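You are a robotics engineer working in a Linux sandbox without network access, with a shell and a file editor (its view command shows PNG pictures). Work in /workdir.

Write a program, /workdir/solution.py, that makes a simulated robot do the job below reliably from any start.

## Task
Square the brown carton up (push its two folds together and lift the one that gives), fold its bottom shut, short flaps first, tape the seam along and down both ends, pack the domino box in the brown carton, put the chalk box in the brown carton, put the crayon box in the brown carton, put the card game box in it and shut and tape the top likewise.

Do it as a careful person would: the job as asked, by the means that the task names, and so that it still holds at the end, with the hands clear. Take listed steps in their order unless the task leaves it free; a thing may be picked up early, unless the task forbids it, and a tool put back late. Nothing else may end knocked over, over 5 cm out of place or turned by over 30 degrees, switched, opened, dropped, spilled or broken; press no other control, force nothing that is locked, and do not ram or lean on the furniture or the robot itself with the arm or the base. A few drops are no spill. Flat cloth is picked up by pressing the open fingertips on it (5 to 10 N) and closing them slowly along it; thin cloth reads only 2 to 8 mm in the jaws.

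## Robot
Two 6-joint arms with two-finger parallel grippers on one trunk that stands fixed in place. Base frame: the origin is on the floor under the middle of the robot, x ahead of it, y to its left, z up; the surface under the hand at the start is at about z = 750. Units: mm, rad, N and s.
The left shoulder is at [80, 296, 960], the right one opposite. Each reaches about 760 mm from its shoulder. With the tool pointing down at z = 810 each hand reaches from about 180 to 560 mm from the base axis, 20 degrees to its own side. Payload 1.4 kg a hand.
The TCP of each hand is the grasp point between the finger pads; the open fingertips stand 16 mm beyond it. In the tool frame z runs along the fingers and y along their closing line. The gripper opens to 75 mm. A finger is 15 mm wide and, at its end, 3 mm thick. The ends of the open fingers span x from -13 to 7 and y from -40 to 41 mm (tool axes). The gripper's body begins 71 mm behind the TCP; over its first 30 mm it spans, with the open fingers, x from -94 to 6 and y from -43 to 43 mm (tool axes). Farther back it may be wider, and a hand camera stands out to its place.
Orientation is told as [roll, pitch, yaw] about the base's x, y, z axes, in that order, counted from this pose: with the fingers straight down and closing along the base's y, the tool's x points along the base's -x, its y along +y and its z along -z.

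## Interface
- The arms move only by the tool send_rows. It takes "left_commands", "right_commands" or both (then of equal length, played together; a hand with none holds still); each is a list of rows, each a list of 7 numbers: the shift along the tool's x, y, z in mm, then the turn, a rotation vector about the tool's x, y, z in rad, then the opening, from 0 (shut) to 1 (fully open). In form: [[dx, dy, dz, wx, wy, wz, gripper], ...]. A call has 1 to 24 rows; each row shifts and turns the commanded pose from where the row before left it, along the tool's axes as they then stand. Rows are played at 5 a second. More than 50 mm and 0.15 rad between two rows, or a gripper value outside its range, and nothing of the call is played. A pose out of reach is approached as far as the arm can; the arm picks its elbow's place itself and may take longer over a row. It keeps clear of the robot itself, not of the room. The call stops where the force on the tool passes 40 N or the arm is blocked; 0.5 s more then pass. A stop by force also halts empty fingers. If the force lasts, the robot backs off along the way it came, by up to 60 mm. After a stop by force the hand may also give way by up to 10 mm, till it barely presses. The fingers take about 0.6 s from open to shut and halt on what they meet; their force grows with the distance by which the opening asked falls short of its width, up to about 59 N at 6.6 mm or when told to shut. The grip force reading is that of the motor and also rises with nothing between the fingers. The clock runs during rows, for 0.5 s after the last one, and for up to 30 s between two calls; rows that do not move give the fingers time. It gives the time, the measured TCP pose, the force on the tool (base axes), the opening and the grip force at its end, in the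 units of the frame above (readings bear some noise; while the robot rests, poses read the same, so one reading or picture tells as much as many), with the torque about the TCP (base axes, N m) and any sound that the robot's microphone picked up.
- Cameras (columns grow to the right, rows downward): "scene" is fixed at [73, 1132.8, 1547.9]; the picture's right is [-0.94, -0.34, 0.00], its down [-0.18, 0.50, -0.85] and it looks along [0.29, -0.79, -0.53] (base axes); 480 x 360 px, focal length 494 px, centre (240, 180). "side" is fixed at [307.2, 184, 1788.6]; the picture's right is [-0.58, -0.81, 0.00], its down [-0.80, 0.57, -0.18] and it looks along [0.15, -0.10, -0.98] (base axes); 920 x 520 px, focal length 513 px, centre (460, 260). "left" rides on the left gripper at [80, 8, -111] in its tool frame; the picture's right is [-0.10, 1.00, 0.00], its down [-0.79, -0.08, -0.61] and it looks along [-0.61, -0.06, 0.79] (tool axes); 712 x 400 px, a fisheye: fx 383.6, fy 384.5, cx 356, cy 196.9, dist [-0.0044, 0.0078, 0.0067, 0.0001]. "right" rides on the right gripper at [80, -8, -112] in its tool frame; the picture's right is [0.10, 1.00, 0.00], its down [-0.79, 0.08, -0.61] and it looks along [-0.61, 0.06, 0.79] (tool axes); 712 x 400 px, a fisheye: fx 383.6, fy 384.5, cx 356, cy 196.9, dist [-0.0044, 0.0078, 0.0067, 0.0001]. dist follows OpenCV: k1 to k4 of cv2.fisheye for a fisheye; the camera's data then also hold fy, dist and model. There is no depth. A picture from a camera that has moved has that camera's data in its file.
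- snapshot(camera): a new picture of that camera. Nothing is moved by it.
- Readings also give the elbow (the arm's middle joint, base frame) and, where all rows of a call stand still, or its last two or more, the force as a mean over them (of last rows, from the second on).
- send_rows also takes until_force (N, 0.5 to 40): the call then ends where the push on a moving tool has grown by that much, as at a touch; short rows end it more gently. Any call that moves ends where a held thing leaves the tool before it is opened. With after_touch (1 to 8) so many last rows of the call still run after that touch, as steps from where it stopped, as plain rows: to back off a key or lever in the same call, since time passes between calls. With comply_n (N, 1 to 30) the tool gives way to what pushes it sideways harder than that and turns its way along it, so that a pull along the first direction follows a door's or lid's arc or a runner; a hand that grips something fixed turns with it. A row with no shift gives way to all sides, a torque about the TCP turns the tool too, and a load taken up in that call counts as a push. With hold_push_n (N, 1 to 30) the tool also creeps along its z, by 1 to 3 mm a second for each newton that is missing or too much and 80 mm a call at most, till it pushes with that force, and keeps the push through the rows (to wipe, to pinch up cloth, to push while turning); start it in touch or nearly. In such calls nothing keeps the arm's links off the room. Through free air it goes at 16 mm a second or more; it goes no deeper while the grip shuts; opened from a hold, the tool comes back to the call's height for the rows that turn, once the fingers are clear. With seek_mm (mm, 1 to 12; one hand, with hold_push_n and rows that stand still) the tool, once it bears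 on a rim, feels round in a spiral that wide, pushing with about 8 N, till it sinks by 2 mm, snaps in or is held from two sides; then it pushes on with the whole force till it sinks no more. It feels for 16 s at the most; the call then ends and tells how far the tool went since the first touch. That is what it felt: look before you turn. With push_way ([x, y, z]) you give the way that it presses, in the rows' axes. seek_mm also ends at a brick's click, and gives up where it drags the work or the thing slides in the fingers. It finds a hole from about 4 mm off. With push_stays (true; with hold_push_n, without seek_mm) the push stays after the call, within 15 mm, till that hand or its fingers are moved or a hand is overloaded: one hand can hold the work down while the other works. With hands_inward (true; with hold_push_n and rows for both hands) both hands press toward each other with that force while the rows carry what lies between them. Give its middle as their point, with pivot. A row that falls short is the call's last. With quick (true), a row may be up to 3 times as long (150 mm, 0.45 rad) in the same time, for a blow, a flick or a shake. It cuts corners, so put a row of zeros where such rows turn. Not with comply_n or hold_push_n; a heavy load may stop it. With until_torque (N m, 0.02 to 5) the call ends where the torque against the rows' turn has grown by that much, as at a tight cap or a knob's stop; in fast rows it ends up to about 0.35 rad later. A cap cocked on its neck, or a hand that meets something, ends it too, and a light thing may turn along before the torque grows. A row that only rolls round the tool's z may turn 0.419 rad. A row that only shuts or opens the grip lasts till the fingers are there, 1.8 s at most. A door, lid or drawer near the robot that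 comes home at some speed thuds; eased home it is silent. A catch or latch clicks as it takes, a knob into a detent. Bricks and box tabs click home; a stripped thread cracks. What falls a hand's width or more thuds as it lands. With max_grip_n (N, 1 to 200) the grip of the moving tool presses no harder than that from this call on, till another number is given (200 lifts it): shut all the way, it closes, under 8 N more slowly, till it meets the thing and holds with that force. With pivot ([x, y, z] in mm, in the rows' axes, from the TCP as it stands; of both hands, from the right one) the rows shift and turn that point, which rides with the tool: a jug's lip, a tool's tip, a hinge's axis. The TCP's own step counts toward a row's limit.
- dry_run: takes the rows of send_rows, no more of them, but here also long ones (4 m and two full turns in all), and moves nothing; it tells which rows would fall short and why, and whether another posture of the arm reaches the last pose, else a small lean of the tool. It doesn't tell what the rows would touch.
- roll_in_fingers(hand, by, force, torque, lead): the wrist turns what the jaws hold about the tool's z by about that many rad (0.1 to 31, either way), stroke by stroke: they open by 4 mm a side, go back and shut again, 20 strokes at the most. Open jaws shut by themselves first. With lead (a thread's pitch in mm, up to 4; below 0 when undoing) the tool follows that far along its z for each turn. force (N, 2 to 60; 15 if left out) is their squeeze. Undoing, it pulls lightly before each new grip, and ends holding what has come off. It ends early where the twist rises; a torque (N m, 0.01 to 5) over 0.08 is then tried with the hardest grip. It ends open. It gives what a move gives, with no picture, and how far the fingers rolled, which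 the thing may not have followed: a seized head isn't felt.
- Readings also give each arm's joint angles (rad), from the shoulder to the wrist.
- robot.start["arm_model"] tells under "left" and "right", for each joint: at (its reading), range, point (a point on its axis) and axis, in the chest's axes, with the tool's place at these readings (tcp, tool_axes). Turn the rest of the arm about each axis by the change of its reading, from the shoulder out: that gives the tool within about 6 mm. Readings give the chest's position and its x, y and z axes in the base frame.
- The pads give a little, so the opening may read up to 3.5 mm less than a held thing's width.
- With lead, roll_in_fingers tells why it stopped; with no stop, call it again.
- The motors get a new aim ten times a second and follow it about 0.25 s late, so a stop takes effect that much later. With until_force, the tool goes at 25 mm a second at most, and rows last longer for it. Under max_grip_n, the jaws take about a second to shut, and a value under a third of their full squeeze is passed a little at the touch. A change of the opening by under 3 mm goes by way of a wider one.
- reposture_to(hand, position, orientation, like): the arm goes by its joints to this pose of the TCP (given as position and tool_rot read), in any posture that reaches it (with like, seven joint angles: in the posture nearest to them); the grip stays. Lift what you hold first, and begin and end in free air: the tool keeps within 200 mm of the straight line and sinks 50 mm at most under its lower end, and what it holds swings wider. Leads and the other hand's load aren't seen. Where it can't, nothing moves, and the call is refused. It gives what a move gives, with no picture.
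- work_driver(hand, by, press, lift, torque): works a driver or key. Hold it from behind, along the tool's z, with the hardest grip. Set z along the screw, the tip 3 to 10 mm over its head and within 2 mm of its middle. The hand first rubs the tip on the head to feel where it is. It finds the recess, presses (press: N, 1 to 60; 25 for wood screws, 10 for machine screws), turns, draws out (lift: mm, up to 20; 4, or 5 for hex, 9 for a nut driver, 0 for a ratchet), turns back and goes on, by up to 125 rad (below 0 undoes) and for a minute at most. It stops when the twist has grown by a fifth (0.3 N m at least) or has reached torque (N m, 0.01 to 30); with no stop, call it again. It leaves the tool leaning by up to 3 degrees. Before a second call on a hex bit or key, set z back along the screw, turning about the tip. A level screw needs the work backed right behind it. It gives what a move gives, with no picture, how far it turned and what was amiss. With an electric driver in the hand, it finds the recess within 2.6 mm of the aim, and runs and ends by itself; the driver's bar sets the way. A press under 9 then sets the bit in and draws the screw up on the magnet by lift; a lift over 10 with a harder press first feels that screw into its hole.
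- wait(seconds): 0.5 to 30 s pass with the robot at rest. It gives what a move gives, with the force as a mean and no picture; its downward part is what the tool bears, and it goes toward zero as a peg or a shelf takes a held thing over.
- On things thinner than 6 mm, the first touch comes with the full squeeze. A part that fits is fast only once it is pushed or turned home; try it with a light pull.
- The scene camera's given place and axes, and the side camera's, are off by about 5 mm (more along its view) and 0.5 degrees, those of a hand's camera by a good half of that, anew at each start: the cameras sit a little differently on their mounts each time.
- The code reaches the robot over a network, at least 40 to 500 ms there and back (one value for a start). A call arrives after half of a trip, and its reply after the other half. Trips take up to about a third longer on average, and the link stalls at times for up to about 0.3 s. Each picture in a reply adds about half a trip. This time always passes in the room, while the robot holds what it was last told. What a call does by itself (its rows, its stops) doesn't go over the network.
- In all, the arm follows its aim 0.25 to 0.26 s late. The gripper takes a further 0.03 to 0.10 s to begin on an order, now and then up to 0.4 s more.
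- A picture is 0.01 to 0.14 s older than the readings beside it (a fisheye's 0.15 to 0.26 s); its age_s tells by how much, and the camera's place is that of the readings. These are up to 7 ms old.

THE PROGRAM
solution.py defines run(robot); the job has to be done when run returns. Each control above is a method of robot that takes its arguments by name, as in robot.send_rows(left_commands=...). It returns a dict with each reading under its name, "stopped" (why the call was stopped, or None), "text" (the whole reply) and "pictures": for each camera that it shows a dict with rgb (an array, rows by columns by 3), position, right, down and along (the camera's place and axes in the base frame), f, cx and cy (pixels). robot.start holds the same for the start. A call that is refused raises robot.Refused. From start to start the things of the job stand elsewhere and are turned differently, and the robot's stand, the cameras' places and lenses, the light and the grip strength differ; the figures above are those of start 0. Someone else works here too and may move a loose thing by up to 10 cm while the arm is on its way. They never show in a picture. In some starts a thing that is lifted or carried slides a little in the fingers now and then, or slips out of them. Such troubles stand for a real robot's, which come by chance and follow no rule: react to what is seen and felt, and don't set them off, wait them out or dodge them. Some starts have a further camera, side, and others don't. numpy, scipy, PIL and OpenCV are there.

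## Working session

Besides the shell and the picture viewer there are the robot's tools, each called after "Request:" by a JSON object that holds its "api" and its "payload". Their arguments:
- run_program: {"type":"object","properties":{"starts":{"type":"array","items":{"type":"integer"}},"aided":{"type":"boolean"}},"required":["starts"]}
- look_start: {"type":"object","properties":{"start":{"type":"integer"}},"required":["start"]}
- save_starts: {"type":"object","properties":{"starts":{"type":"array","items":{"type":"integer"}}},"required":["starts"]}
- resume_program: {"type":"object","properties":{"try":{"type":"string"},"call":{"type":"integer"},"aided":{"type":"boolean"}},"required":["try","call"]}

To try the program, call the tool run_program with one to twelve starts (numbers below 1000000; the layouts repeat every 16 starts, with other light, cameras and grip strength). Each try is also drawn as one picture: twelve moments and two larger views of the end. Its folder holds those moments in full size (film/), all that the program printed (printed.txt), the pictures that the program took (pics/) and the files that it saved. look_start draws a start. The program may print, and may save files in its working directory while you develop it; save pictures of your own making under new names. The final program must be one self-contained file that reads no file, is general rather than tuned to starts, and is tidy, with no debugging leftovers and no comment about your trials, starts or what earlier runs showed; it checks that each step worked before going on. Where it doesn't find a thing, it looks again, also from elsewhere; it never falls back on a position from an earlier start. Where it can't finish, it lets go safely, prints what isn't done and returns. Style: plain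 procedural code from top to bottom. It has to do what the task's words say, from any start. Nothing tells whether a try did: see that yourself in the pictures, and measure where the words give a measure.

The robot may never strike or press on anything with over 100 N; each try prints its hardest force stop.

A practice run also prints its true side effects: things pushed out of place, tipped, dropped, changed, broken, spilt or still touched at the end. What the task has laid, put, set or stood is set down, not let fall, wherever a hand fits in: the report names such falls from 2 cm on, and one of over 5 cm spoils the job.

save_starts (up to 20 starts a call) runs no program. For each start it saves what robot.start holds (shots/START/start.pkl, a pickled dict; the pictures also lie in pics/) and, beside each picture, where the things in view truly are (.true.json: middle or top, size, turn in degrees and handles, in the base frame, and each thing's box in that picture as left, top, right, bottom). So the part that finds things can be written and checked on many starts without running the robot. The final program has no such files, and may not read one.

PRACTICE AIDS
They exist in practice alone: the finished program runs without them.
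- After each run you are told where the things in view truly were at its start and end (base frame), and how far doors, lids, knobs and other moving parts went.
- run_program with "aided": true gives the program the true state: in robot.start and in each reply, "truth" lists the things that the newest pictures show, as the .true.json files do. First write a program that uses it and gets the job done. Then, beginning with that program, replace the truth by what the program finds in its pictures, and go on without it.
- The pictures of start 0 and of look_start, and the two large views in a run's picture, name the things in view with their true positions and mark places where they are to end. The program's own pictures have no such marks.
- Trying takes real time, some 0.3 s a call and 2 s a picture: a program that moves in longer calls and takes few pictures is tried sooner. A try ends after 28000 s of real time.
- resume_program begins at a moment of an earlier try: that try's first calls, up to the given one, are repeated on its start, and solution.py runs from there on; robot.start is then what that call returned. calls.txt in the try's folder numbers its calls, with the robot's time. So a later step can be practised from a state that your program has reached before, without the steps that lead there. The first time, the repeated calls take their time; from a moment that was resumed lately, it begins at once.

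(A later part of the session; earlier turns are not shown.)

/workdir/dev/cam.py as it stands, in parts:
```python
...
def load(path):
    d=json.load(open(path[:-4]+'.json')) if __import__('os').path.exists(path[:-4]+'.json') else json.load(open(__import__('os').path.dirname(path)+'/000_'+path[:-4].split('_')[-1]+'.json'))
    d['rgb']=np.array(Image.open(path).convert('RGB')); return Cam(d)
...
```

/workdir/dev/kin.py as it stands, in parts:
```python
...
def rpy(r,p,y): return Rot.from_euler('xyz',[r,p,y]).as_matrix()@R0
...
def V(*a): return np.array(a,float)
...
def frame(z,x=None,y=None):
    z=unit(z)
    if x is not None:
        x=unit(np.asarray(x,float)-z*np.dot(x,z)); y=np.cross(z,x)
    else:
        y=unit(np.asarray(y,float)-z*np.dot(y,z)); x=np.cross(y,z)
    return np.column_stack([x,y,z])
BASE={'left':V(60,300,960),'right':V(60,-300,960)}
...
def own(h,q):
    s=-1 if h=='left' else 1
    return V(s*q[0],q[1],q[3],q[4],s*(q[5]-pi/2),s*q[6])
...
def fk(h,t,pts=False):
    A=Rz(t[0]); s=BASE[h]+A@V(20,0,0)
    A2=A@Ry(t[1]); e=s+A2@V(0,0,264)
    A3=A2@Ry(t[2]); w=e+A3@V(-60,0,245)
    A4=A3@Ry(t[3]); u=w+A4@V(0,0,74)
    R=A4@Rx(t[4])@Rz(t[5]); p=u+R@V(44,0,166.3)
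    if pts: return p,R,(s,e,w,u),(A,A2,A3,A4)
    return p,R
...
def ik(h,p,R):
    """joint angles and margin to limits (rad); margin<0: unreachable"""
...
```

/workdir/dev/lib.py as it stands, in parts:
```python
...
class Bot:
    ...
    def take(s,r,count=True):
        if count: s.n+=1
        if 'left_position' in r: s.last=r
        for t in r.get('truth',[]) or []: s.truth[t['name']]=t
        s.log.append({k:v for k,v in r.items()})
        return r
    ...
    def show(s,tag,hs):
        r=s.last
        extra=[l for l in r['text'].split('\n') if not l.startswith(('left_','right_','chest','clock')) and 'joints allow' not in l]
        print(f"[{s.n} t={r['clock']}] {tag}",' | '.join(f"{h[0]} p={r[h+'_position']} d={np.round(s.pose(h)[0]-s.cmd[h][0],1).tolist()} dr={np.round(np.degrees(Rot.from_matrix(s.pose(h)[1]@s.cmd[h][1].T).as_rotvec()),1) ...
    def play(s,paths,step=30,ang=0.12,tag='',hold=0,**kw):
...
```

View /workdir/runs/004_start14/film.png

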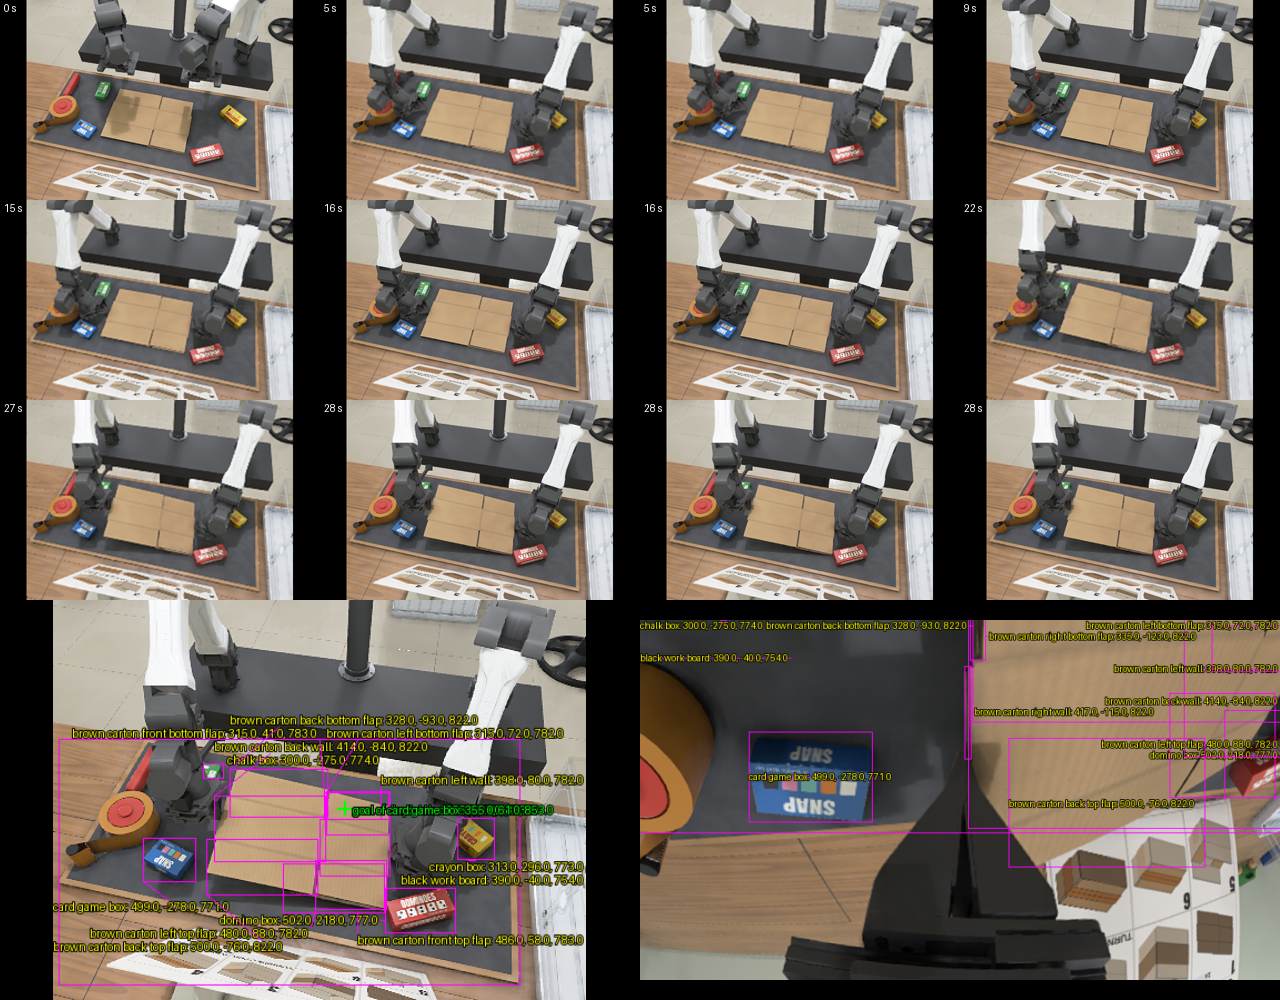

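```bash
cd /workdir; python3 - <<'E'
p='dev/lib.py'; s=open(p).read()
s=s.replace("s.log.append({k:v for k,v in r.items()})","s.log.append({**{k:v for k,v in r.items() if k!='pictures'},'cmd':{h:list(v) for h,v in s.cmd.items()},'pics':{c:{a:b for a,b in p.items()} for c,p in r.get('pictures',{}).items()}})")
s=s.replace("r['stopped'] or '',extra or ''","[e[:90] for e in extra] or ''")
open(p,'w').write(s)
E
cat >> dev/kin.py <<'E'
def jac(h,t):
    p,R,(s,e,w,u),(A,A2,A3,A4)=fk(h,t,True)
    ax=[V(0,0,1),A[:,1],A[:,1],A[:,1],A4[:,0],R[:,2]]; pt=[BASE[h],s,e,w,u,u]
    return np.array([np.r_[np.cross(a,p-q)/1000,a] for a,q in zip(ax,pt)]).T
E
python3 - <<'E'
import sys,re; sys.path.insert(0,'/workdir/dev')
from kin import *
import pickle
L=pickle.load(open('runs/004_start14/log.pkl','rb'))['log']
lines=[l for l in open('runs/004_start14/printed.txt') if re.match(r'\[\d+ t',l)]
np.set_printoptions(precision=3,suppress=True,linewidth=200)
for l in lines:
    n=int(l[1:].split()[0]); r=L[n]
    for h in BASE:
        m=re.search(h[0]+r' p=(\[.*?\]) d=(\[.*?\]) dr=(\[.*?\])',l)
        if not m or 'stopped' in l: continue
        p,d,dr=[np.array(eval(x)) for x in m.groups()]
        t=own(h,r[h+'_joint angles']); R=rpy(*r[h+'_tool_rot'])
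        tc,_=ik(h,p-d,Rot.from_rotvec(np.radians(dr)).as_matrix().T@R)
        W=np.r_[r.get(h+'_mean force',r[h+'_wrist_force']),r[h+'_moment']]
        tau=jac(h,t).T@W
        if h=='right': print(n,h[0],t-tc,tau,tau/(t-tc+1e-9))
E
```

```text
1 r [-0.     0.002 -0.001  0.002  0.007  0.   ] [ 0.199  0.241  0.329  0.134  0.031 -0.014] [-766.137  157.181 -307.839   80.504    4.255  -67.942]
2 r [ 0.001 -0.006 -0.005 -0.     0.006 -0.001] [-0.028 -0.13  -0.079 -0.02   0.004 -0.033] [-19.546  21.958  16.223 135.502   0.617  24.896]
4 r [ 0.001 -0.006 -0.005 -0.     0.006  0.001] [ 0.038 -0.03   0.039  0.037 -0.045  0.021] [  26.341    5.061   -8.002 -247.726   -7.225   30.152]
6 r [-0.001 -0.001  0.001 -0.001  0.    -0.001] [-0.042 -0.038 -0.021  0.002  0.013 -0.019] [ 40.24   30.03  -17.837  -1.301  94.418  25.077]
9 r [-0.001  0.005  0.001 -0.005 -0.001 -0.004] [-0.223 -0.015 -0.268 -0.204  0.101 -0.033] [ 196.737   -3.15  -256.492   40.422 -112.192    7.756]
10 r [-0.012  0.001 -0.     0.001  0.008 -0.009] [-0.889 -0.389 -0.428 -0.123  0.222 -0.037] [  71.701 -405.688 1259.662 -132.768   27.462    4.186]
11 r [-0.019 -0.001 -0.002  0.013  0.023 -0.014] [-1.563 -0.736 -0.5   -0.07   0.442 -0.125] [ 80.826 621.958 212.967  -5.549  19.406   8.913]
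12 r [-0.026 -0.004 -0.006  0.023  0.036 -0.016] [-1.926 -0.987 -0.547  0.045  0.511 -0.108] [ 73.312 226.239  97.395   1.923  14.261   6.541]
13 r [-0.038 -0.015 -0.003  0.037  0.065 -0.026] [-2.889 -1.658 -0.686  0.248  0.757 -0.192] [ 75.702 112.716 215.026   6.627  11.716   7.34 ]
16 r [-0.03   0.007  0.005 -0.007  0.093 -0.03 ] [-2.075  0.108 -0.355 -0.292  1.008 -0.193] [ 70.31   16.177 -70.022  39.654  10.85    6.457]
17 r [-0.034  0.004  0.015 -0.021  0.112 -0.034] [-2.762  0.077 -0.126 -0.138  1.286 -0.291] [81.693 19.503 -8.497  6.722 11.469  8.628]
18 r [-0.041  0.     0.012 -0.011  0.137 -0.044] [-3.311 -0.005 -0.081 -0.066  1.499 -0.358] [ 80.177 -19.654  -6.966   6.088  10.937   8.199]
19 r [-0.055 -0.005  0.012 -0.004  0.196 -0.056] [-4.361 -0.257 -0.109  0.073  1.976 -0.539] [ 78.915  54.697  -8.808 -16.161  10.091   9.59 ]
20 r [-0.076 -0.011  0.015  0.005  0.26  -0.076] [-5.61  -0.657 -0.094  0.278  2.466 -0.663] [73.583 59.778 -6.177 51.552  9.488  8.69 ]
21 r [-0.096 -0.011  0.013  0.03   0.332 -0.098] [-7.246 -0.848  0.2    0.631  3.205 -0.91 ] [75.316 78.637 15.03  20.861  9.654  9.251]
22 r [-0.118 -0.025  0.019  0.061  0.408 -0.121] [-8.902 -1.342  0.355  1.01   3.92  -1.096] [75.434 54.679 18.972 16.613  9.613  9.081]
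```

```bash
cd /workdir; cat > dev/lib.py <<'E'
from kin import *
import time, json, pickle, os
K=V(80,80,80,10,10,10)
np.set_printoptions(precision=2,suppress=True,linewidth=200)
def loaded(h,p,R,F):
    if not np.any(F): return p,R
    t,_=ik(h,p,R)
    return fk(h,t+jac(h,t).T@np.r_[F,np.zeros(6-len(F))]/K)
def slerp(A,B,k): return A@Rot.from_rotvec(Rot.from_matrix(A.T@B).as_rotvec()*k).as_matrix()
def angle(A,B): return np.linalg.norm(Rot.from_matrix(A.T@B).as_rotvec())
class Bot:
    def __init__(s,robot,frm=None):
        s.r=robot; s.last=robot.start
        s.cmd={h:s.pose(h) for h in BASE}
        s.des={h:(*s.pose(h),min(1,s.last[h+'_gripper_width']/75),np.zeros(3)) for h in BASE}
        s.n=0; s.truth={}; s.log=[]; s.mem={}
        if frm:
            L=pickle.load(open(f'/workdir/runs/{frm[0]}/log.pkl','rb'))
            e=[x for x in L if x['n']==frm[1]][-1]; s.cmd=e['cmd']; s.des=e['des']; s.n=e['n']; s.mem=e['mem']
        s.take(robot.start,False)
    def take(s,r,count=True):
        if count: s.n+=1
        if 'left_position' in r: s.last=r
        for t in r.get('truth',[]) or []: s.truth[t['name']]=t
        s.log.append({**{k:v for k,v in r.items() if k!='pictures'},'n':s.n,'cmd':dict(s.cmd),'des':dict(s.des),'mem':dict(s.mem),'pics':r.get('pictures',{})})
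        return r
    def pose(s,h): return np.array(s.last[h+'_position']),rpy(*s.last[h+'_tool_rot'])
    def force(s,h):
        """force that the tool exerts, from the joints' deflection"""
        t=own(h,s.last[h+'_joint angles']); tc,_=ik(h,*s.cmd[h])
        if tc is None: return np.zeros(3)
        w=V(1,1,1,5,5,5); J=jac(h,t)
        return np.linalg.lstsq(J[:3].T*w[:,None],K*(tc-t)*w,rcond=None)[0]
    def show(s,tag,hs):
        r=s.last
        extra=[l[:100] for l in r['text'].split('\n') if not l.startswith(('left_','right_','chest','clock')) and 'joints allow' not in l]
        f=lambda v,n=0:'('+','.join(f'{x:.{n}f}' for x in v)+')'
        print(f"[{s.n} t={r['clock']}] {tag}",' | '.join(f"{h[0]} p={f(r[h+'_position'])} d={f(s.pose(h)[0]-s.des[h][0])} dr={f(np.degrees(Rot.from_matrix(s.pose(h)[1]@s.des[h][1].T).as_rotvec()))} F={f(s.force(h),1)} w={r[h+'_gripper_width']:.1f}" for h in hs),extra or '',flush=True)
    def play(s,paths,step=30,ang=0.12,tag='',hold=0,quiet=False,**kw):
        """paths: {hand:[(p,R,g,F),...]} equal number of waypoints"""
        hs=list(paths); m=len(paths[hs[0]])
        seq={h:[] for h in hs}
        cur={h:s.des[h] for h in hs}
        for i in range(m):
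            tg={}; n=1
            for h in hs:
                w=list(paths[h][i])+[None]*4
                tg[h]=[cur[h][k] if w[k] is None else (np.array(w[k],float) if k!=2 else w[k]) for k in range(4)]
                a=loaded(h,cur[h][0],cur[h][1],cur[h][3]); c=loaded(h,tg[h][0],tg[h][1],tg[h][3])
                n=max(n,int(np.ceil(np.linalg.norm(a[0]-c[0])/step-1e-6)),int(np.ceil(angle(a[1],c[1])/ang-1e-6)))
            for h in hs:
                p,R,g,F=tg[h]; p0,Ra,_,F0=cur[h]
                for k in range(1,n+1): seq[h].append((p0+(p-p0)*k/n,slerp(Ra,R,k/n),g,F0+(F-F0)*k/n))
                cur[h]=tuple(tg[h])
        for h in hs:
            seq[h]+=[seq[h][-1]]*hold
            mg=min(ik(h,w[0],w[1])[1] for w in seq[h])
            if mg<0.0: print('WARN unreachable',h,tag,round(mg,3))
        N=len(seq[hs[0]])
        for a in range(0,N,24):
            args={}
            for h in hs:
                rows=[]; p0,Ra=s.cmd[h]
                for w in seq[h][a:a+24]:
                    p,R=loaded(h,w[0],w[1],w[3])
                    rows.append([*map(float,Ra.T@(p-p0)),*map(float,Rot.from_matrix(Ra.T@R).as_rotvec()),float(w[2])]); p0,Ra=p,R
                args[h+'_commands']=rows; s.cmd[h]=(p0,Ra); s.des[h]=w
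            r=s.r.send_rows(**args,**kw)
            bad=r['stopped'] or 'out of reach' in r['text']
            if bad:
                s.last=r
                for h in hs: s.cmd[h]=s.pose(h); s.des[h]=(*s.pose(h),s.des[h][2],np.zeros(3))
            s.take(r)
            if not quiet or bad: s.show(tag,hs)
            if bad: break
        return r
    def go(s,h,p=None,R=None,g=None,F=None,**kw): return s.play({h:[(p,R,g,F)]},**kw)
    def by(s,h,d,**kw): return s.go(h,s.des[h][0]+np.array(d,float),**kw)
    def grip(s,h,g,**kw): return s.go(h,None,None,g,tag='grip',**kw)
    def snap(s,*cs):
        for c in cs: r=s.take(s.r.snapshot(camera=c))
        print(f'[{s.n}] snap',cs); return r['pictures'][c]
    def wait(s,t=0.5):
        r=s.take(s.r.wait(seconds=t)); s.show('wait',list(BASE)); return r
    def jpath(s,h,p,R,g=None,n=None):
        t0,_=ik(h,*s.des[h][:2]); t1,m=ik(h,np.array(p,float),R)
        if t1 is None: raise Exception('unreachable')
        n=n or int(max(2,np.abs(t1-t0).max()/0.1))
        return [(*fk(h,t0+(t1-t0)*k/n),g,np.zeros(3)) for k in range(1,n+1)]
    def jgo(s,h,p,R,g=None,**kw):
        return s.play({h:s.jpath(h,p,R,g)},step=45,ang=0.145,**kw)
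    def T(s):
        return {t['name']:t for t in s.last.get('truth',[])}
    def state(s):
        T=s.T(); g=lambda n:(f"{T['brown carton '+n]['now']:.1f}" if 'brown carton '+n in T else '?')
        c=T.get('brown carton inside',{})
        print('     wall',g('left wall'),g('right wall'),'bottom LRFB',*[g(k+' bottom flap') for k in('left','right','front','back')],'top',*[g(k+' top flap') for k in('left','right','front','back')],'in',c.get('top'),c.get('yaw'),'LW',T.get('brown carton left wall',{}).get('centre'),'BW',T.get('brown carton back wall',{}).get('centre'))
    def save(s):
        pickle.dump(s.log,open('log.pkl','wb'))
CAM={'left':V(80,8,-111),'right':V(80,-8,-112)}
def tip(R,p,d=16): return np.array(p,float)-R[:,2]*d+R[:,0]*3
def wrap_run(f,frm=None):
    def run(robot):
        b=Bot(robot,frm)
        try: f(b)
        finally: b.save()
    return run
Z=np.zeros(3)
E
cat > solution.py <<'E'
import sys; sys.path.insert(0,'/workdir/dev')
from lib import *
def main(b):
    cx,cy=390,-40
    for name,RL,RR in [('vertical',frame((0,0,-1),x=(-1,0,0)),frame((0,0,-1),x=(-1,0,0))),
                       ('tilt15',frame((0,-0.27,-1),x=(-1,0,0)),frame((0,0.27,-1),x=(-1,0,0))),
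                       ('edge',frame((0,0,-1),x=(0,-1,0)),frame((0,0,-1),x=(0,1,0)))]:
        print(name)
        b.play({'left':[(tip(RL,(cx,cy+187,830)),RL,0,Z)],'right':[(tip(RR,(cx,cy-187,830)),RR,0,Z)]})
        b.play({'left':[(tip(RL,(cx,cy+187,753)),RL,0)],'right':[(tip(RR,(cx,cy-187,753)),RR,0)]},hold=2,step=15)
        pl=b.pose('left')[0]; pr=b.pose('right')[0]
        b.play({'left':[(pl+V(0,-16,1),)],'right':[(pr+V(0,16,1),)]},step=5,hold=2); b.state()
        pl=b.pose('left')[0]; pr=b.pose('right')[0]
        for f in (5,10,15,20,25,30,35):
            b.play({'left':[(pl,None,None,(0,-f,0))],'right':[(pr,None,None,(0,f,0))]},step=8,hold=1); b.state()
            if b.T()['brown carton left wall']['now']>5: break
        b.snap('scene'); b.state()
        if b.T()['brown carton left wall']['now']>5: break
        b.play({'left':[(pl+V(0,15,0),None,None,Z)],'right':[(pr-V(0,15,0),None,None,Z)]},step=15)
        b.play({'left':[(pl+V(0,15,50),None,None,Z)],'right':[(pr-V(0,15,-50),None,None,Z)]})
run=wrap_run(main)
E
```

```text
(no output)
```

Request:
{"api": "run_program", "payload": {"starts": [14], "aided": true}}

```text
start 14: the program ran to its end; ended at 64 s after 39 calls; force stops 1, the hardest at 40 N; side effects: none; picture: runs/005_start14/film.png
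truly, at the start (base frame, mm): domino box middle [502.0, 206.0, 777.0], turned 116.0 degrees; brown carton inside top [345.0, 30.0, 832.0], turned -90.0 degrees; chalk box middle [300.0, -275.0, 774.0], turned 2.0 degrees; crayon box middle [313.0, 296.0, 773.0], turned -127.0 degrees; card game box middle [499.0, -278.0, 771.0], turned -105.0 degrees; brown carton back bottom flap middle [304.0, -110.0, 770.0], turned to 0.0 degrees (shut 90.0, open 0.0); brown carton left bottom flap middle [308.0, 60.0, 767.0], turned to 0.0 degrees (shut 90.0, open 0.0); brown carton back wall middle [390.0, -110.0, 770.0], turned to 178.0 degrees (shut 90.0, open 0.0); brown carton left wall middle [390.0, 60.0, 767.0], turned to 2.0 degrees (shut 90.0, open 0.0); brown carton front bottom flap middle [304.0, 30.0, 761.0], turned to 0.0 degrees (shut 90.0, open 0.0); black work board middle [390.0, -40.0, 754.0], turned -90.0 degrees; brown carton back top flap middle [476.0, -110.0, 770.0], turned to 0.0 degrees (shut 90.0, open 0.0); brown carton left top flap middle [472.0, 60.0, 767.0], turned to 0.0 degrees (shut 90.0, open 0.0); brown carton front top flap middle [476.0, 30.0, 761.0], turned to 0.0 degrees (shut 90.0, open 0.0); base tier left door middle [368.0, 434.0, 871.0], turned to 0.0 degrees (shut 0.0, open 150.0); red tape gun middle [398.0, -400.0, 788.0], turned 0.0 degrees
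truly, at the end (base frame, mm): domino box middle [532.0, 282.0, 777.0], turned 165.0 degrees; brown carton inside top [400.0, 184.0, 832.0], turned -103.0 degrees; chalk box middle [300.0, -275.0, 774.0], turned 2.0 degrees; crayon box middle [313.0, 296.0, 773.0], turned -127.0 degrees; card game box middle [499.0, -278.0, 771.0], turned -105.0 degrees; brown carton back wall middle [412.0, 38.0, 770.0], turned to 178.0 degrees (shut 90.0, open 0.0); brown carton back bottom flap middle [328.0, 58.0, 769.0], turned to 0.1 degrees (shut 90.0, open 0.0); brown carton right wall middle [405.0, 8.0, 763.0], turned to 2.0 degrees (shut 90.0, open 0.0); brown carton front bottom flap middle [360.0, 194.0, 761.0], turned to 0.1 degrees (shut 90.0, open 0.0); brown carton left wall middle [451.0, 204.0, 767.0], turned to 2.0 degrees (shut 90.0, open 0.0); brown carton right bottom flap middle [325.0, 27.0, 763.0], turned to 0.0 degrees (shut 90.0, open 0.0); brown carton back top flap middle [496.0, 18.0, 769.0], turned to 0.1 degrees (shut 90.0, open 0.0); brown carton left bottom flap middle [370.0, 222.0, 767.0], turned to 0.0 degrees (shut 90.0, open 0.0); brown carton front top flap middle [528.0, 154.0, 761.0], turned to 0.0 degrees (shut 90.0, open 0.0); brown carton right top flap middle [485.0, -10.0, 763.0], turned to 0.0 degrees (shut 90.0, open 0.0); brown carton left top flap middle [531.0, 185.0, 767.0], turned to 0.0 degrees (shut 90.0, open 0.0)
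truly, parts that move: brown carton back bottom flap turns from 90 (shut) to 0 (open) degrees: 0 at the start, 0 to 0.1 on the way, 0.1 at the end; brown carton left bottom flap turns from 90 (shut) to 0 (open) degrees: 0 at the start, 0 to 0 on the way, 0 at the end; brown carton back wall turns from 90 (shut) to 0 (open) degrees: 178 at the start, 178 to 178 on the way, 178 at the end; brown carton left wall turns from 90 (shut) to 0 (open) degrees: 2 at the start, 2 to 2.1 on the way, 2 at the end; brown carton front bottom flap turns from 90 (shut) to 0 (open) degrees: 0 at the start, 0 to 0.1 on the way, 0.1 at the end; brown carton back top flap turns from 90 (shut) to 0 (open) degrees: 0 at the start, 0 to 0.1 on the way, 0.1 at the end; brown carton left top flap turns from 90 (shut) to 0 (open) degrees: 0 at the start, 0 to 0 on the way, 0 at the end; brown carton front top flap turns from 90 (shut) to 0 (open) degrees: 0 at the start, 0 to 0 on the way, 0 at the end
3,3.6,0.7) w=0.0 | r p=(408,-129,800) d=(7,55,19) dr=(14,-2,1) F=(-0.3,-3.3,-0.4) w=0.0 ['stops so far: 2, the hardest at 40 N']
     wall 2.0 ? bottom LRFB 0.0 ? 0.1 0.1 top 0.0 ? 0.0 0.1 in [400.0, 184.0, 832.0] -103.0 LW [451.0, 204.0, 767.0] BW [412.0, 38.0, 770.0]
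[32 t=53.5]  l p=(425,21,826) d=(19,-82,37) dr=(-20,-5,-2) F=(-1.4,3.0,-0.1) w=0.0 | r p=(409,-108,809) d=(8,76,28) dr=(18,-2,2) F=(-0.4,-3.2,-0.2) w=0.0 ['stops so far: 2, the hardest at 40 N']
     wall 2.0 ? bottom LRFB 0.0 ? 0.1 0.1 top 0.0 ? 0.0 0.1 in [400.0, 184.0, 832.0] -103.0 LW [451.0, 204.0, 767.0] BW [412.0, 38.0, 770.0]
[33 t=55.1]  l p=(426,-1,841) d=(20,-104,52) dr=(-26,-6,-5) F=(-1.5,2.6,-0.8) w=0.0 | r p=(409,-89,820) d=(8,95,40) dr=(23,-3,4) F=(-0.8,-2.9,-0.8) w=0.0 ['stops so far: 2, the hardest at 40 N']
     wall 2.0 ? bottom LRFB 0.0 ? 0.1 0.1 top 0.0 ? 0.0 0.1 in [400.0, 184.0, 832.0] -103.0 LW [451.0, 204.0, 767.0] BW [412.0, 38.0, 770.0]
[34 t=56.6]  l p=(425,-22,858) d=(19,-125,69) dr=(-31,-7,-7) F=(-1.6,2.1,-1.7) w=0.0 | r p=(407,-70,833) d=(6,114,52) dr=(29,-3,6) F=(-0.6,-2.4,-1.6) w=0.0 ['stops so far: 2, the hardest at 40 N']
     wall 2.0 ? bottom LRFB 0.0 ? 0.1 0.1 top 0.0 ? 0.0 0.1 in [400.0, 184.0, 832.0] -103.0 LW [451.0, 204.0, 767.0] BW [412.0, 38.0, 770.0]
[35 t=58.2]  l p=(422,-43,875) d=(16,-146,86) dr=(-36,-8,-10) F=(-1.9,1.8,-1.7) w=0.0 | r p=(406,-52,846) d=(5,132,66) dr=(33,-4,8) F=(-1.0,-2.1,-1.9) w=0.0 ['stops so far: 2, the hardest at 40 N']
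     wall 2.0 ? bottom LRFB 0.0 ? 0.1 0.1 top 0.0 ? 0.0 0.1 in [400.0, 184.0, 832.0] -103.0 LW [451.0, 204.0, 767.0] BW [412.0, 38.0, 770.0]
[36 t=59.8]  l p=(423,-50,884) d=(17,-152,95) dr=(-39,-9,-11) F=(-3.0,-1.9,-1.7) w=0.0 | r p=(401,-44,853) d=(1,140,72) dr=(36,-3,9) F=(-1.0,1.2,-2.0) w=0.0 ['stops so far: 2, the hardest at 40 N']
     wall 2.0 ? bottom LRFB 0.0 ? 0.1 0.1 top 0.0 ? 0.0 0.1 in [400.0, 184.0, 832.0] -103.0 LW [451.0, 204.0, 767.0] BW [412.0, 38.0, 770.0]
[37] snap ('scene',)
     wall 2.0 ? bottom LRFB 0.0 ? 0.1 0.1 top 0.0 ? 0.0 0.1 in [400.0, 184.0, 832.0] -103.0 LW [451.0, 204.0, 767.0] BW [412.0, 38.0, 770.0]
[38 t=63.4]  l p=(414,104,793) d=(9,-13,5) dr=(-5,-1,2) F=(-1.0,3.9,0.2) w=0.0 | r p=(404,-184,784) d=(4,14,4) dr=(5,-1,-1) F=(-0.8,-4.4,0.6) w=0.0 ['stops so far: 2, the hardest at 40 N']
[39 t=64.3]  l p=(410,108,837) d=(5,-10,-1) dr=(-5,-1,2) F=(-1.2,4.5,2.1) w=0.0 | r p=(401,-188,830) d=(1,11,-1) dr=(4,-0,-1) F=(-0.9,-4.5,2.0) w=0.0 ['stops so far: 2, the hardest at 40 N']
```

```bash
cd /workdir; cat > dev/last.sh <<'E'
#!/bin/bash
# prints the newest run folder
ls -d /workdir/runs/* | sort | tail -${1:-1} | head -1
E
chmod +x dev/last.sh; cat $(dev/last.sh)/printed.txt | cut -c1-220
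```

```text
vertical
[1 t=1.8]  l p=(383,148,848) d=(-4,1,2) dr=(0,0,-0) F=(0.1,-0.2,-0.4) w=0.0 | r p=(386,-228,845) d=(-1,-0,-1) dr=(0,-0,-0) F=(-0.0,-0.0,0.4) w=0.0 
[2 t=3.8]  l p=(387,147,776) d=(0,0,0) dr=(0,0,0) F=(-0.0,-0.0,-0.1) w=0.0 | r p=(389,-226,775) d=(0,0,0) dr=(0,0,0) F=(-0.1,0.0,-0.0) w=0.0 ['stops so far: 1, the hardest at 40 N', 'stopped in row 8 (left hand): the for
[3 t=5.6]  l p=(388,134,777) d=(1,3,0) dr=(0,-0,-0) F=(-0.2,-0.4,-0.0) w=0.0 | r p=(388,-212,776) d=(-0,-2,0) dr=(0,-0,0) F=(-0.1,0.2,0.1) w=0.0 ['stops so far: 1, the hardest at 40 N']
     wall 2.0 ? bottom LRFB 0.0 ? 0.0 0.0 top 0.0 ? 0.0 0.0 in [345.0, 28.0, 832.0] -90.0 LW [390.0, 58.0, 767.0] BW [390.0, -112.0, 770.0]
[4 t=7.2]  l p=(388,132,777) d=(-0,-2,0) dr=(-0,0,-0) F=(0.1,-4.8,-0.0) w=0.0 | r p=(389,-210,776) d=(0,2,0) dr=(0,-0,-0) F=(-0.1,4.5,-0.1) w=0.0 ['stops so far: 1, the hardest at 40 N']
     wall 2.0 ? bottom LRFB 0.0 ? 0.0 0.0 top 0.0 ? 0.0 0.0 in [345.0, 28.0, 832.0] -90.0 LW [390.0, 59.0, 767.0] BW [390.0, -111.0, 770.0]
[5 t=8.8]  l p=(388,131,778) d=(-1,-3,0) dr=(-0,0,-0) F=(0.1,-9.5,-0.0) w=0.0 | r p=(391,-208,778) d=(3,4,2) dr=(1,-0,-1) F=(-0.2,9.1,-0.6) w=0.0 ['stops so far: 1, the hardest at 40 N']
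     wall 2.0 ? bottom LRFB 0.0 ? 0.0 0.0 top 0.0 ? 0.0 0.0 in [346.0, 29.0, 833.0] -89.0 LW [390.0, 59.0, 767.0] BW [392.0, -111.0, 770.0]
[6 t=10.4]  l p=(387,130,778) d=(-1,-4,1) dr=(-1,0,-0) F=(0.3,-14.3,-0.5) w=0.0 | r p=(392,-206,778) d=(4,6,1) dr=(1,-1,-1) F=(-0.4,13.7,-0.3) w=0.0 ['stops so far: 1, the hardest at 40 N']
     wall 2.1 ? bottom LRFB 0.0 ? 0.0 0.0 top 0.0 ? 0.0 0.0 in [346.0, 29.0, 833.0] -89.0 LW [390.0, 59.0, 767.0] BW [393.0, -111.0, 770.0]
[7 t=11.9]  l p=(386,128,778) d=(-2,-6,1) dr=(-1,1,-0) F=(0.3,-19.1,-0.5) w=0.0 | r p=(394,-204,777) d=(6,8,1) dr=(2,-1,-1) F=(-0.8,18.2,0.4) w=0.0 ['stops so far: 1, the hardest at 40 N']
     wall 2.0 ? bottom LRFB 0.0 ? 0.0 0.0 top 0.0 ? 0.0 0.0 in [346.0, 29.0, 832.0] -89.0 LW [390.0, 60.0, 767.0] BW [394.0, -110.0, 770.0]
[8 t=13.5]  l p=(386,127,779) d=(-3,-7,2) dr=(-1,0,-0) F=(0.3,-23.7,-0.3) w=0.0 | r p=(395,-202,777) d=(6,10,1) dr=(2,-2,-1) F=(-0.9,22.9,0.1) w=0.0 ['stops so far: 1, the hardest at 40 N']
     wall 2.0 ? bottom LRFB 0.0 ? 0.0 0.0 top 0.0 ? 0.0 0.0 in [346.0, 29.0, 833.0] -89.0 LW [390.0, 60.0, 767.0] BW [394.0, -110.0, 770.0]
[9 t=15.1]  l p=(385,126,779) d=(-3,-8,1) dr=(-2,1,0) F=(0.4,-28.4,-0.1) w=0.0 | r p=(395,-200,777) d=(7,12,1) dr=(2,-2,-1) F=(-1.0,27.6,0.5) w=0.0 ['stops so far: 1, the hardest at 40 N']
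     wall 2.0 ? bottom LRFB 0.0 ? 0.0 0.0 top 0.0 ? 0.0 0.0 in [346.0, 29.0, 832.0] -88.0 LW [390.0, 60.0, 767.0] BW [395.0, -110.0, 770.0]
[10 t=16.8]  l p=(378,137,780) d=(0,0,0) dr=(0,0,0) F=(0.0,0.0,0.2) w=0.0 | r p=(393,-211,777) d=(0,0,0) dr=(0,0,0) F=(-0.0,0.0,-0.2) w=0.0 ['stops so far: 2, the hardest at 40 N', 'stopped in row 5 (right hand): the arm
     wall 2.0 ? bottom LRFB 0.0 ? 0.0 0.0 top 0.0 ? 0.0 0.0 in [345.0, 27.0, 832.0] -88.0 LW [388.0, 59.0, 767.0] BW [394.0, -111.0, 770.0]
[11] snap ('scene',)
     wall 2.0 ? bottom LRFB 0.0 ? 0.0 0.0 top 0.0 ? 0.0 0.0 in [345.0, 27.0, 832.0] -88.0 LW [388.0, 59.0, 767.0] BW [394.0, -111.0, 770.0]
[12 t=17.9]  l p=(391,138,778) d=(3,-11,1) dr=(-4,-0,2) F=(0.1,3.1,-0.0) w=0.0 | r p=(392,-214,775) d=(3,13,-2) dr=(4,-0,-1) F=(-0.0,-3.6,1.2) w=0.0 ['stops so far: 2, the hardest at 40 N']
[13 t=18.9]  l p=(393,142,824) d=(4,-7,-4) dr=(-4,-1,2) F=(-0.6,3.1,2.3) w=0.0 | r p=(389,-219,823) d=(0,8,-3) dr=(4,-0,-2) F=(-0.2,-3.2,2.1) w=0.0 ['stops so far: 2, the hardest at 40 N']
tilt15
[14 t=20.2]  l p=(391,143,842) d=(4,-8,-3) dr=(-4,-0,2) F=(-1.0,4.8,2.7) w=0.0 | r p=(390,-223,842) d=(3,8,-4) dr=(4,-0,-2) F=(-0.7,-4.5,2.7) w=0.0 ['stops so far: 2, the hardest at 40 N']
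[15 t=22.4]  l p=(396,138,779) d=(8,-13,11) dr=(-5,-1,2) F=(-0.7,2.8,-3.7) w=0.0 | r p=(392,-219,775) d=(5,12,6) dr=(4,-1,-2) F=(-0.8,-3.4,-2.0) w=0.0 ['stops so far: 2, the hardest at 40 N']
[16 t=24.8]  l p=(403,115,785) d=(7,-7,4) dr=(-3,-1,2) F=(-1.0,2.6,-0.8) w=0.0 | r p=(392,-197,777) d=(0,6,1) dr=(2,-0,-1) F=(-0.4,-2.2,0.3) w=0.0 ['stops so far: 2, the hardest at 40 N']
     wall 2.0 ? bottom LRFB 0.0 ? 0.0 0.0 top 0.0 ? 0.0 0.0 in [346.0, 44.0, 833.0] -89.0 LW [390.0, 75.0, 767.0] BW [394.0, -95.0, 770.0]
[17 t=26.7]  l p=(415,81,798) d=(13,-35,13) dr=(-10,-2,1) F=(-1.2,3.8,-0.9) w=0.0 | r p=(394,-170,783) d=(1,28,6) dr=(7,0,-1) F=(-0.3,-3.1,0.6) w=0.0 ['stops so far: 2, the hardest at 40 N']
     wall 2.0 ? bottom LRFB 0.0 ? 0.0 0.0 top 0.0 ? 0.0 0.0 in [360.0, 76.0, 834.0] -92.0 LW [406.0, 104.0, 768.0] BW [401.0, -66.0, 773.0]
[18 t=28.3]  l p=(416,61,805) d=(13,-54,20) dr=(-14,-2,1) F=(-1.1,3.6,-0.4) w=0.0 | r p=(396,-148,791) d=(4,49,14) dr=(12,-0,-1) F=(-0.4,-3.0,0.2) w=0.0 ['stops so far: 2, the hardest at 40 N']
     wall 2.0 ? bottom LRFB 0.0 ? 0.0 0.0 top 0.0 ? 0.0 0.0 in [373.0, 101.0, 836.0] -94.0 LW [419.0, 126.0, 770.0] BW [407.0, -44.0, 779.0]
[19 t=29.9]  l p=(417,40,814) d=(15,-75,30) dr=(-19,-3,-0) F=(-1.5,4.0,-0.0) w=0.0 | r p=(397,-129,800) d=(5,68,24) dr=(17,-0,-1) F=(-0.6,-2.8,-0.6) w=0.0 ['stops so far: 2, the hardest at 40 N']
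     wall 2.0 ? bottom LRFB 0.0 ? 0.0 0.0 top 0.0 ? 0.0 0.0 in [383.0, 124.0, 839.0] -96.0 LW [430.0, 145.0, 772.0] BW [412.0, -24.0, 785.0]
[20 t=31.5]  l p=(418,19,828) d=(15,-96,44) dr=(-24,-4,-1) F=(-1.6,3.3,-1.0) w=0.0 | r p=(396,-111,808) d=(3,86,31) dr=(21,0,0) F=(-0.7,-2.7,-0.5) w=0.0 ['stops so far: 2, the hardest at 40 N']
     wall 2.0 ? bottom LRFB 0.0 ? 0.0 0.0 top 0.0 ? 0.0 0.0 in [390.0, 144.0, 841.0] -98.0 LW [437.0, 162.0, 773.0] BW [413.0, -5.0, 791.0]
[21 t=33.1]  l p=(416,0,842) d=(13,-115,57) dr=(-29,-4,-3) F=(-2.0,3.5,-1.6) w=0.0 | r p=(391,-93,818) d=(-1,104,41) dr=(26,1,1) F=(-0.8,-3.3,-0.1) w=0.0 ['stops so far: 2, the hardest at 40 N']
     wall 2.0 ? bottom LRFB 0.0 ? 0.0 0.0 top 0.0 ? 0.0 0.0 in [395.0, 165.0, 844.0] -100.0 LW [443.0, 179.0, 775.0] BW [413.0, 13.0, 798.0]
[22 t=34.5]  l p=(413,-18,857) d=(10,-134,72) dr=(-34,-4,-5) F=(-2.3,3.3,-2.2) w=0.0 | r p=(390,-76,830) d=(-3,121,53) dr=(31,2,2) F=(-1.2,-3.3,-0.7) w=0.0 ['stops so far: 2, the hardest at 40 N']
     wall 2.0 ? bottom LRFB 0.0 ? 0.0 0.0 top 0.0 ? 0.0 0.0 in [400.0, 184.0, 847.0] -102.0 LW [448.0, 194.0, 778.0] BW [413.0, 30.0, 807.0]
[23 t=35.9]  l p=(407,-34,870) d=(5,-150,86) dr=(-38,-4,-7) F=(-2.4,3.3,-2.4) w=0.0 | r p=(385,-60,841) d=(-7,137,64) dr=(35,2,3) F=(-1.4,-3.2,-0.8) w=0.0 ['stops so far: 2, the hardest at 40 N']
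     wall 2.0 ? bottom LRFB 0.0 ? 0.0 0.0 top 0.0 ? 0.0 0.0 in [403.0, 202.0, 850.0] -103.0 LW [450.0, 208.0, 780.0] BW [412.0, 46.0, 815.0]
[24] snap ('scene',)
     wall 2.0 ? bottom LRFB 0.0 ? 0.0 0.0 top 0.0 ? 0.0 0.0 in [403.0, 202.0, 850.0] -103.0 LW [450.0, 208.0, 780.0] BW [412.0, 46.0, 815.0]
[25 t=39.2]  l p=(410,116,787) d=(7,-15,2) dr=(-5,-1,2) F=(-1.1,5.5,1.3) w=0.0 | r p=(398,-197,780) d=(5,15,3) dr=(5,-1,-2) F=(-0.9,-4.9,0.7) w=0.0 ['stops so far: 2, the hardest at 40 N']
[26 t=40.1]  l p=(406,119,832) d=(4,-11,-3) dr=(-5,-0,2) F=(-0.9,5.6,2.6) w=0.0 | r p=(393,-201,826) d=(0,11,-1) dr=(4,-0,-2) F=(-0.8,-4.9,1.9) w=0.0 ['stops so far: 2, the hardest at 40 N']
edge
[27 t=43.5]  l p=(395,137,843) d=(5,-7,-3) dr=(-5,-0,2) F=(-1.3,4.5,2.9) w=0.0 | r p=(395,-216,845) d=(5,8,-1) dr=(4,-0,-2) F=(-1.0,-4.0,1.8) w=0.0 ['stops so far: 2, the hardest at 40 N']
[28 t=45.7]  l p=(398,130,784) d=(8,-14,15) dr=(-5,-1,2) F=(0.8,1.7,-6.5) w=0.0 | r p=(396,-210,776) d=(6,14,7) dr=(4,-1,-2) F=(-0.2,-3.4,-2.1) w=0.0 ['stops so far: 2, the hardest at 40 N']
[29 t=48.3]  l p=(406,103,789) d=(8,-11,3) dr=(-4,-1,2) F=(-0.9,3.4,0.7) w=0.0 | r p=(400,-184,781) d=(5,11,4) dr=(3,-1,-1) F=(-0.6,-2.8,-0.4) w=0.0 ['stops so far: 2, the hardest at 40 N']
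     wall 2.0 ? bottom LRFB 0.0 ? 0.1 0.1 top 0.0 ? 0.0 0.1 in [400.0, 184.0, 832.0] -103.0 LW [451.0, 204.0, 767.0] BW [412.0, 38.0, 770.0]
[30 t=50.3]  l p=(417,67,802) d=(12,-35,13) dr=(-10,-2,1) F=(-0.9,3.2,0.1) w=0.0 | r p=(406,-150,792) d=(6,33,11) dr=(9,-1,-0) F=(-0.4,-3.3,-0.4) w=0.0 ['stops so far: 2, the hardest at 40 N']
     wall 2.0 ? bottom LRFB 0.0 ? 0.1 0.1 top 0.0 ? 0.0 0.1 in [400.0, 184.0, 832.0] -103.0 LW [451.0, 204.0, 767.0] BW [412.0, 38.0, 770.0]
[31 t=51.9]  l p=(421,44,812) d=(16,-59,24) dr=(-15,-4,-1) F=(-1.3,3.6,0.7) w=0.0 | r p=(408,-129,800) d=(7,55,19) dr=(14,-2,1) F=(-0.3,-3.3,-0.4) w=0.0 ['stops so far: 2, the hardest at 40 N']
     wall 2.0 ? bottom LRFB 0.0 ? 0.1 0.1 top 0.0 ? 0.0 0.1 in [400.0, 184.0, 832.0] -103.0 LW [451.0, 204.0, 767.0] BW [412.0, 38.0, 770.0]
[32 t=53.5]  l p=(425,21,826) d=(19,-82,37) dr=(-20,-5,-2) F=(-1.4,3.0,-0.1) w=0.0 | r p=(409,-108,809) d=(8,76,28) dr=(18,-2,2) F=(-0.4,-3.2,-0.2) w=0.0 ['stops so far: 2, the hardest at 40 N']
     wall 2.0 ? bottom LRFB 0.0 ? 0.1 0.1 top 0.0 ? 0.0 0.1 in [400.0, 184.0, 832.0] -103.0 LW [451.0, 204.0, 767.0] BW [412.0, 38.0, 770.0]
[33 t=55.1]  l p=(426,-1,841) d=(20,-104,52) dr=(-26,-6,-5) F=(-1.5,2.6,-0.8) w=0.0 | r p=(409,-89,820) d=(8,95,40) dr=(23,-3,4) F=(-0.8,-2.9,-0.8) w=0.0 ['stops so far: 2, the hardest at 40 N']
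     wall 2.0 ? bottom LRFB 0.0 ? 0.1 0.1 top 0.0 ? 0.0 0.1 in [400.0, 184.0, 832.0] -103.0 LW [451.0, 204.0, 767.0] BW [412.0, 38.0, 770.0]
[34 t=56.6]  l p=(425,-22,858) d=(19,-125,69) dr=(-31,-7,-7) F=(-1.6,2.1,-1.7) w=0.0 | r p=(407,-70,833) d=(6,114,52) dr=(29,-3,6) F=(-0.6,-2.4,-1.6) w=0.0 ['stops so far: 2, the hardest at 40 N']
     wall 2.0 ? bottom LRFB 0.0 ? 0.1 0.1 top 0.0 ? 0.0 0.1 in [400.0, 184.0, 832.0] -103.0 LW [451.0, 204.0, 767.0] BW [412.0, 38.0, 770.0]
[35 t=58.2]  l p=(422,-43,875) d=(16,-146,86) dr=(-36,-8,-10) F=(-1.9,1.8,-1.7) w=0.0 | r p=(406,-52,846) d=(5,132,66) dr=(33,-4,8) F=(-1.0,-2.1,-1.9) w=0.0 ['stops so far: 2, the hardest at 40 N']
     wall 2.0 ? bottom LRFB 0.0 ? 0.1 0.1 top 0.0 ? 0.0 0.1 in [400.0, 184.0, 832.0] -103.0 LW [451.0, 204.0, 767.0] BW [412.0, 38.0, 770.0]
[36 t=59.8]  l p=(423,-50,884) d=(17,-152,95) dr=(-39,-9,-11) F=(-3.0,-1.9,-1.7) w=0.0 | r p=(401,-44,853) d=(1,140,72) dr=(36,-3,9) F=(-1.0,1.2,-2.0) w=0.0 ['stops so far: 2, the hardest at 40 N']
     wall 2.0 ? bottom LRFB 0.0 ? 0.1 0.1 top 0.0 ? 0.0 0.1 in [400.0, 184.0, 832.0] -103.0 LW [451.0, 204.0, 767.0] BW [412.0, 38.0, 770.0]
[37] snap ('scene',)
     wall 2.0 ? bottom LRFB 0.0 ? 0.1 0.1 top 0.0 ? 0.0 0.1 in [400.0, 184.0, 832.0] -103.0 LW [451.0, 204.0, 767.0] BW [412.0, 38.0, 770.0]
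[38 t=63.4]  l p=(414,104,793) d=(9,-13,5) dr=(-5,-1,2) F=(-1.0,3.9,0.2) w=0.0 | r p=(404,-184,784) d=(4,14,4) dr=(5,-1,-1) F=(-0.8,-4.4,0.6) w=0.0 ['stops so far: 2, the hardest at 40 N']
[39 t=64.3]  l p=(410,108,837) d=(5,-10,-1) dr=(-5,-1,2) F=(-1.2,4.5,2.1) w=0.0 | r p=(401,-188,830) d=(1,11,-1) dr=(4,-0,-1) F=(-0.9,-4.5,2.0) w=0.0 ['stops so far: 2, the hardest at 40 N']
```

```bash
cd /workdir; python3 - <<'E'
p='dev/lib.py'; s=open(p).read()
s=s.replace("if not l.startswith(('left_','right_','chest','clock'))","if not l.startswith(('left_','right_','chest','clock','stops so far'))")
s=s.replace("    def T(s):",'''    def touch(s,hs,depth=8,step=3):
        """lower the given hands softly by depth"""
        return s.play({h:[(s.des[h][0]-V(0,0,depth),)] for h in hs},step=step,hold=1,tag='touch')
    def T(s):''')
open(p,'w').write(s)
E
cat > solution.py <<'E'
import sys; sys.path.insert(0,'/workdir/dev')
from lib import *
def main(b):
    cx,cy=390,-40
    RL,RR=frame((0,0,-1),x=(-1,0,0)),frame((0,0.7,-1),x=(-1,0,0))
    b.play({'left':[(tip(RL,(cx,cy+187,830)),RL,0,Z),(tip(RL,(cx,cy+187,770)),)],'right':[(tip(RR,(cx,cy-187,830)),RR,0,Z),(tip(RR,(cx,cy-187,770)),)]},quiet=True)
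    b.touch(BASE,16)
    pl=b.pose('left')[0]; pr=b.pose('right')[0]
    b.play({'left':[(pl+V(0,-14,0),)],'right':[(pr+V(0,18,0),)]},step=5,hold=2); b.state()
    pl=b.pose('left')[0]; pr=b.pose('right')[0]
    op=lambda:b.T()['brown carton left wall']['now']>5
    for f in (6,12,18,24):
        b.play({'left':[(pl,None,None,(0,-f,-1))],'right':[(pr,None,None,(0,f,0))]},step=8,hold=1); b.state()
        if op(): break
    for dz in (5,10,20,35,50):
        if op(): break
        a=dz/340
        b.play({'left':[(pl,None,None,(0,-f,-1-f*a))],'right':[(pr+V(0,dz*a/2,dz),None,None,(0,f,0))]},step=8,hold=1); b.state()
    b.snap('scene'); b.state()
run=wrap_run(main)
E
```

```text
(no output)
```

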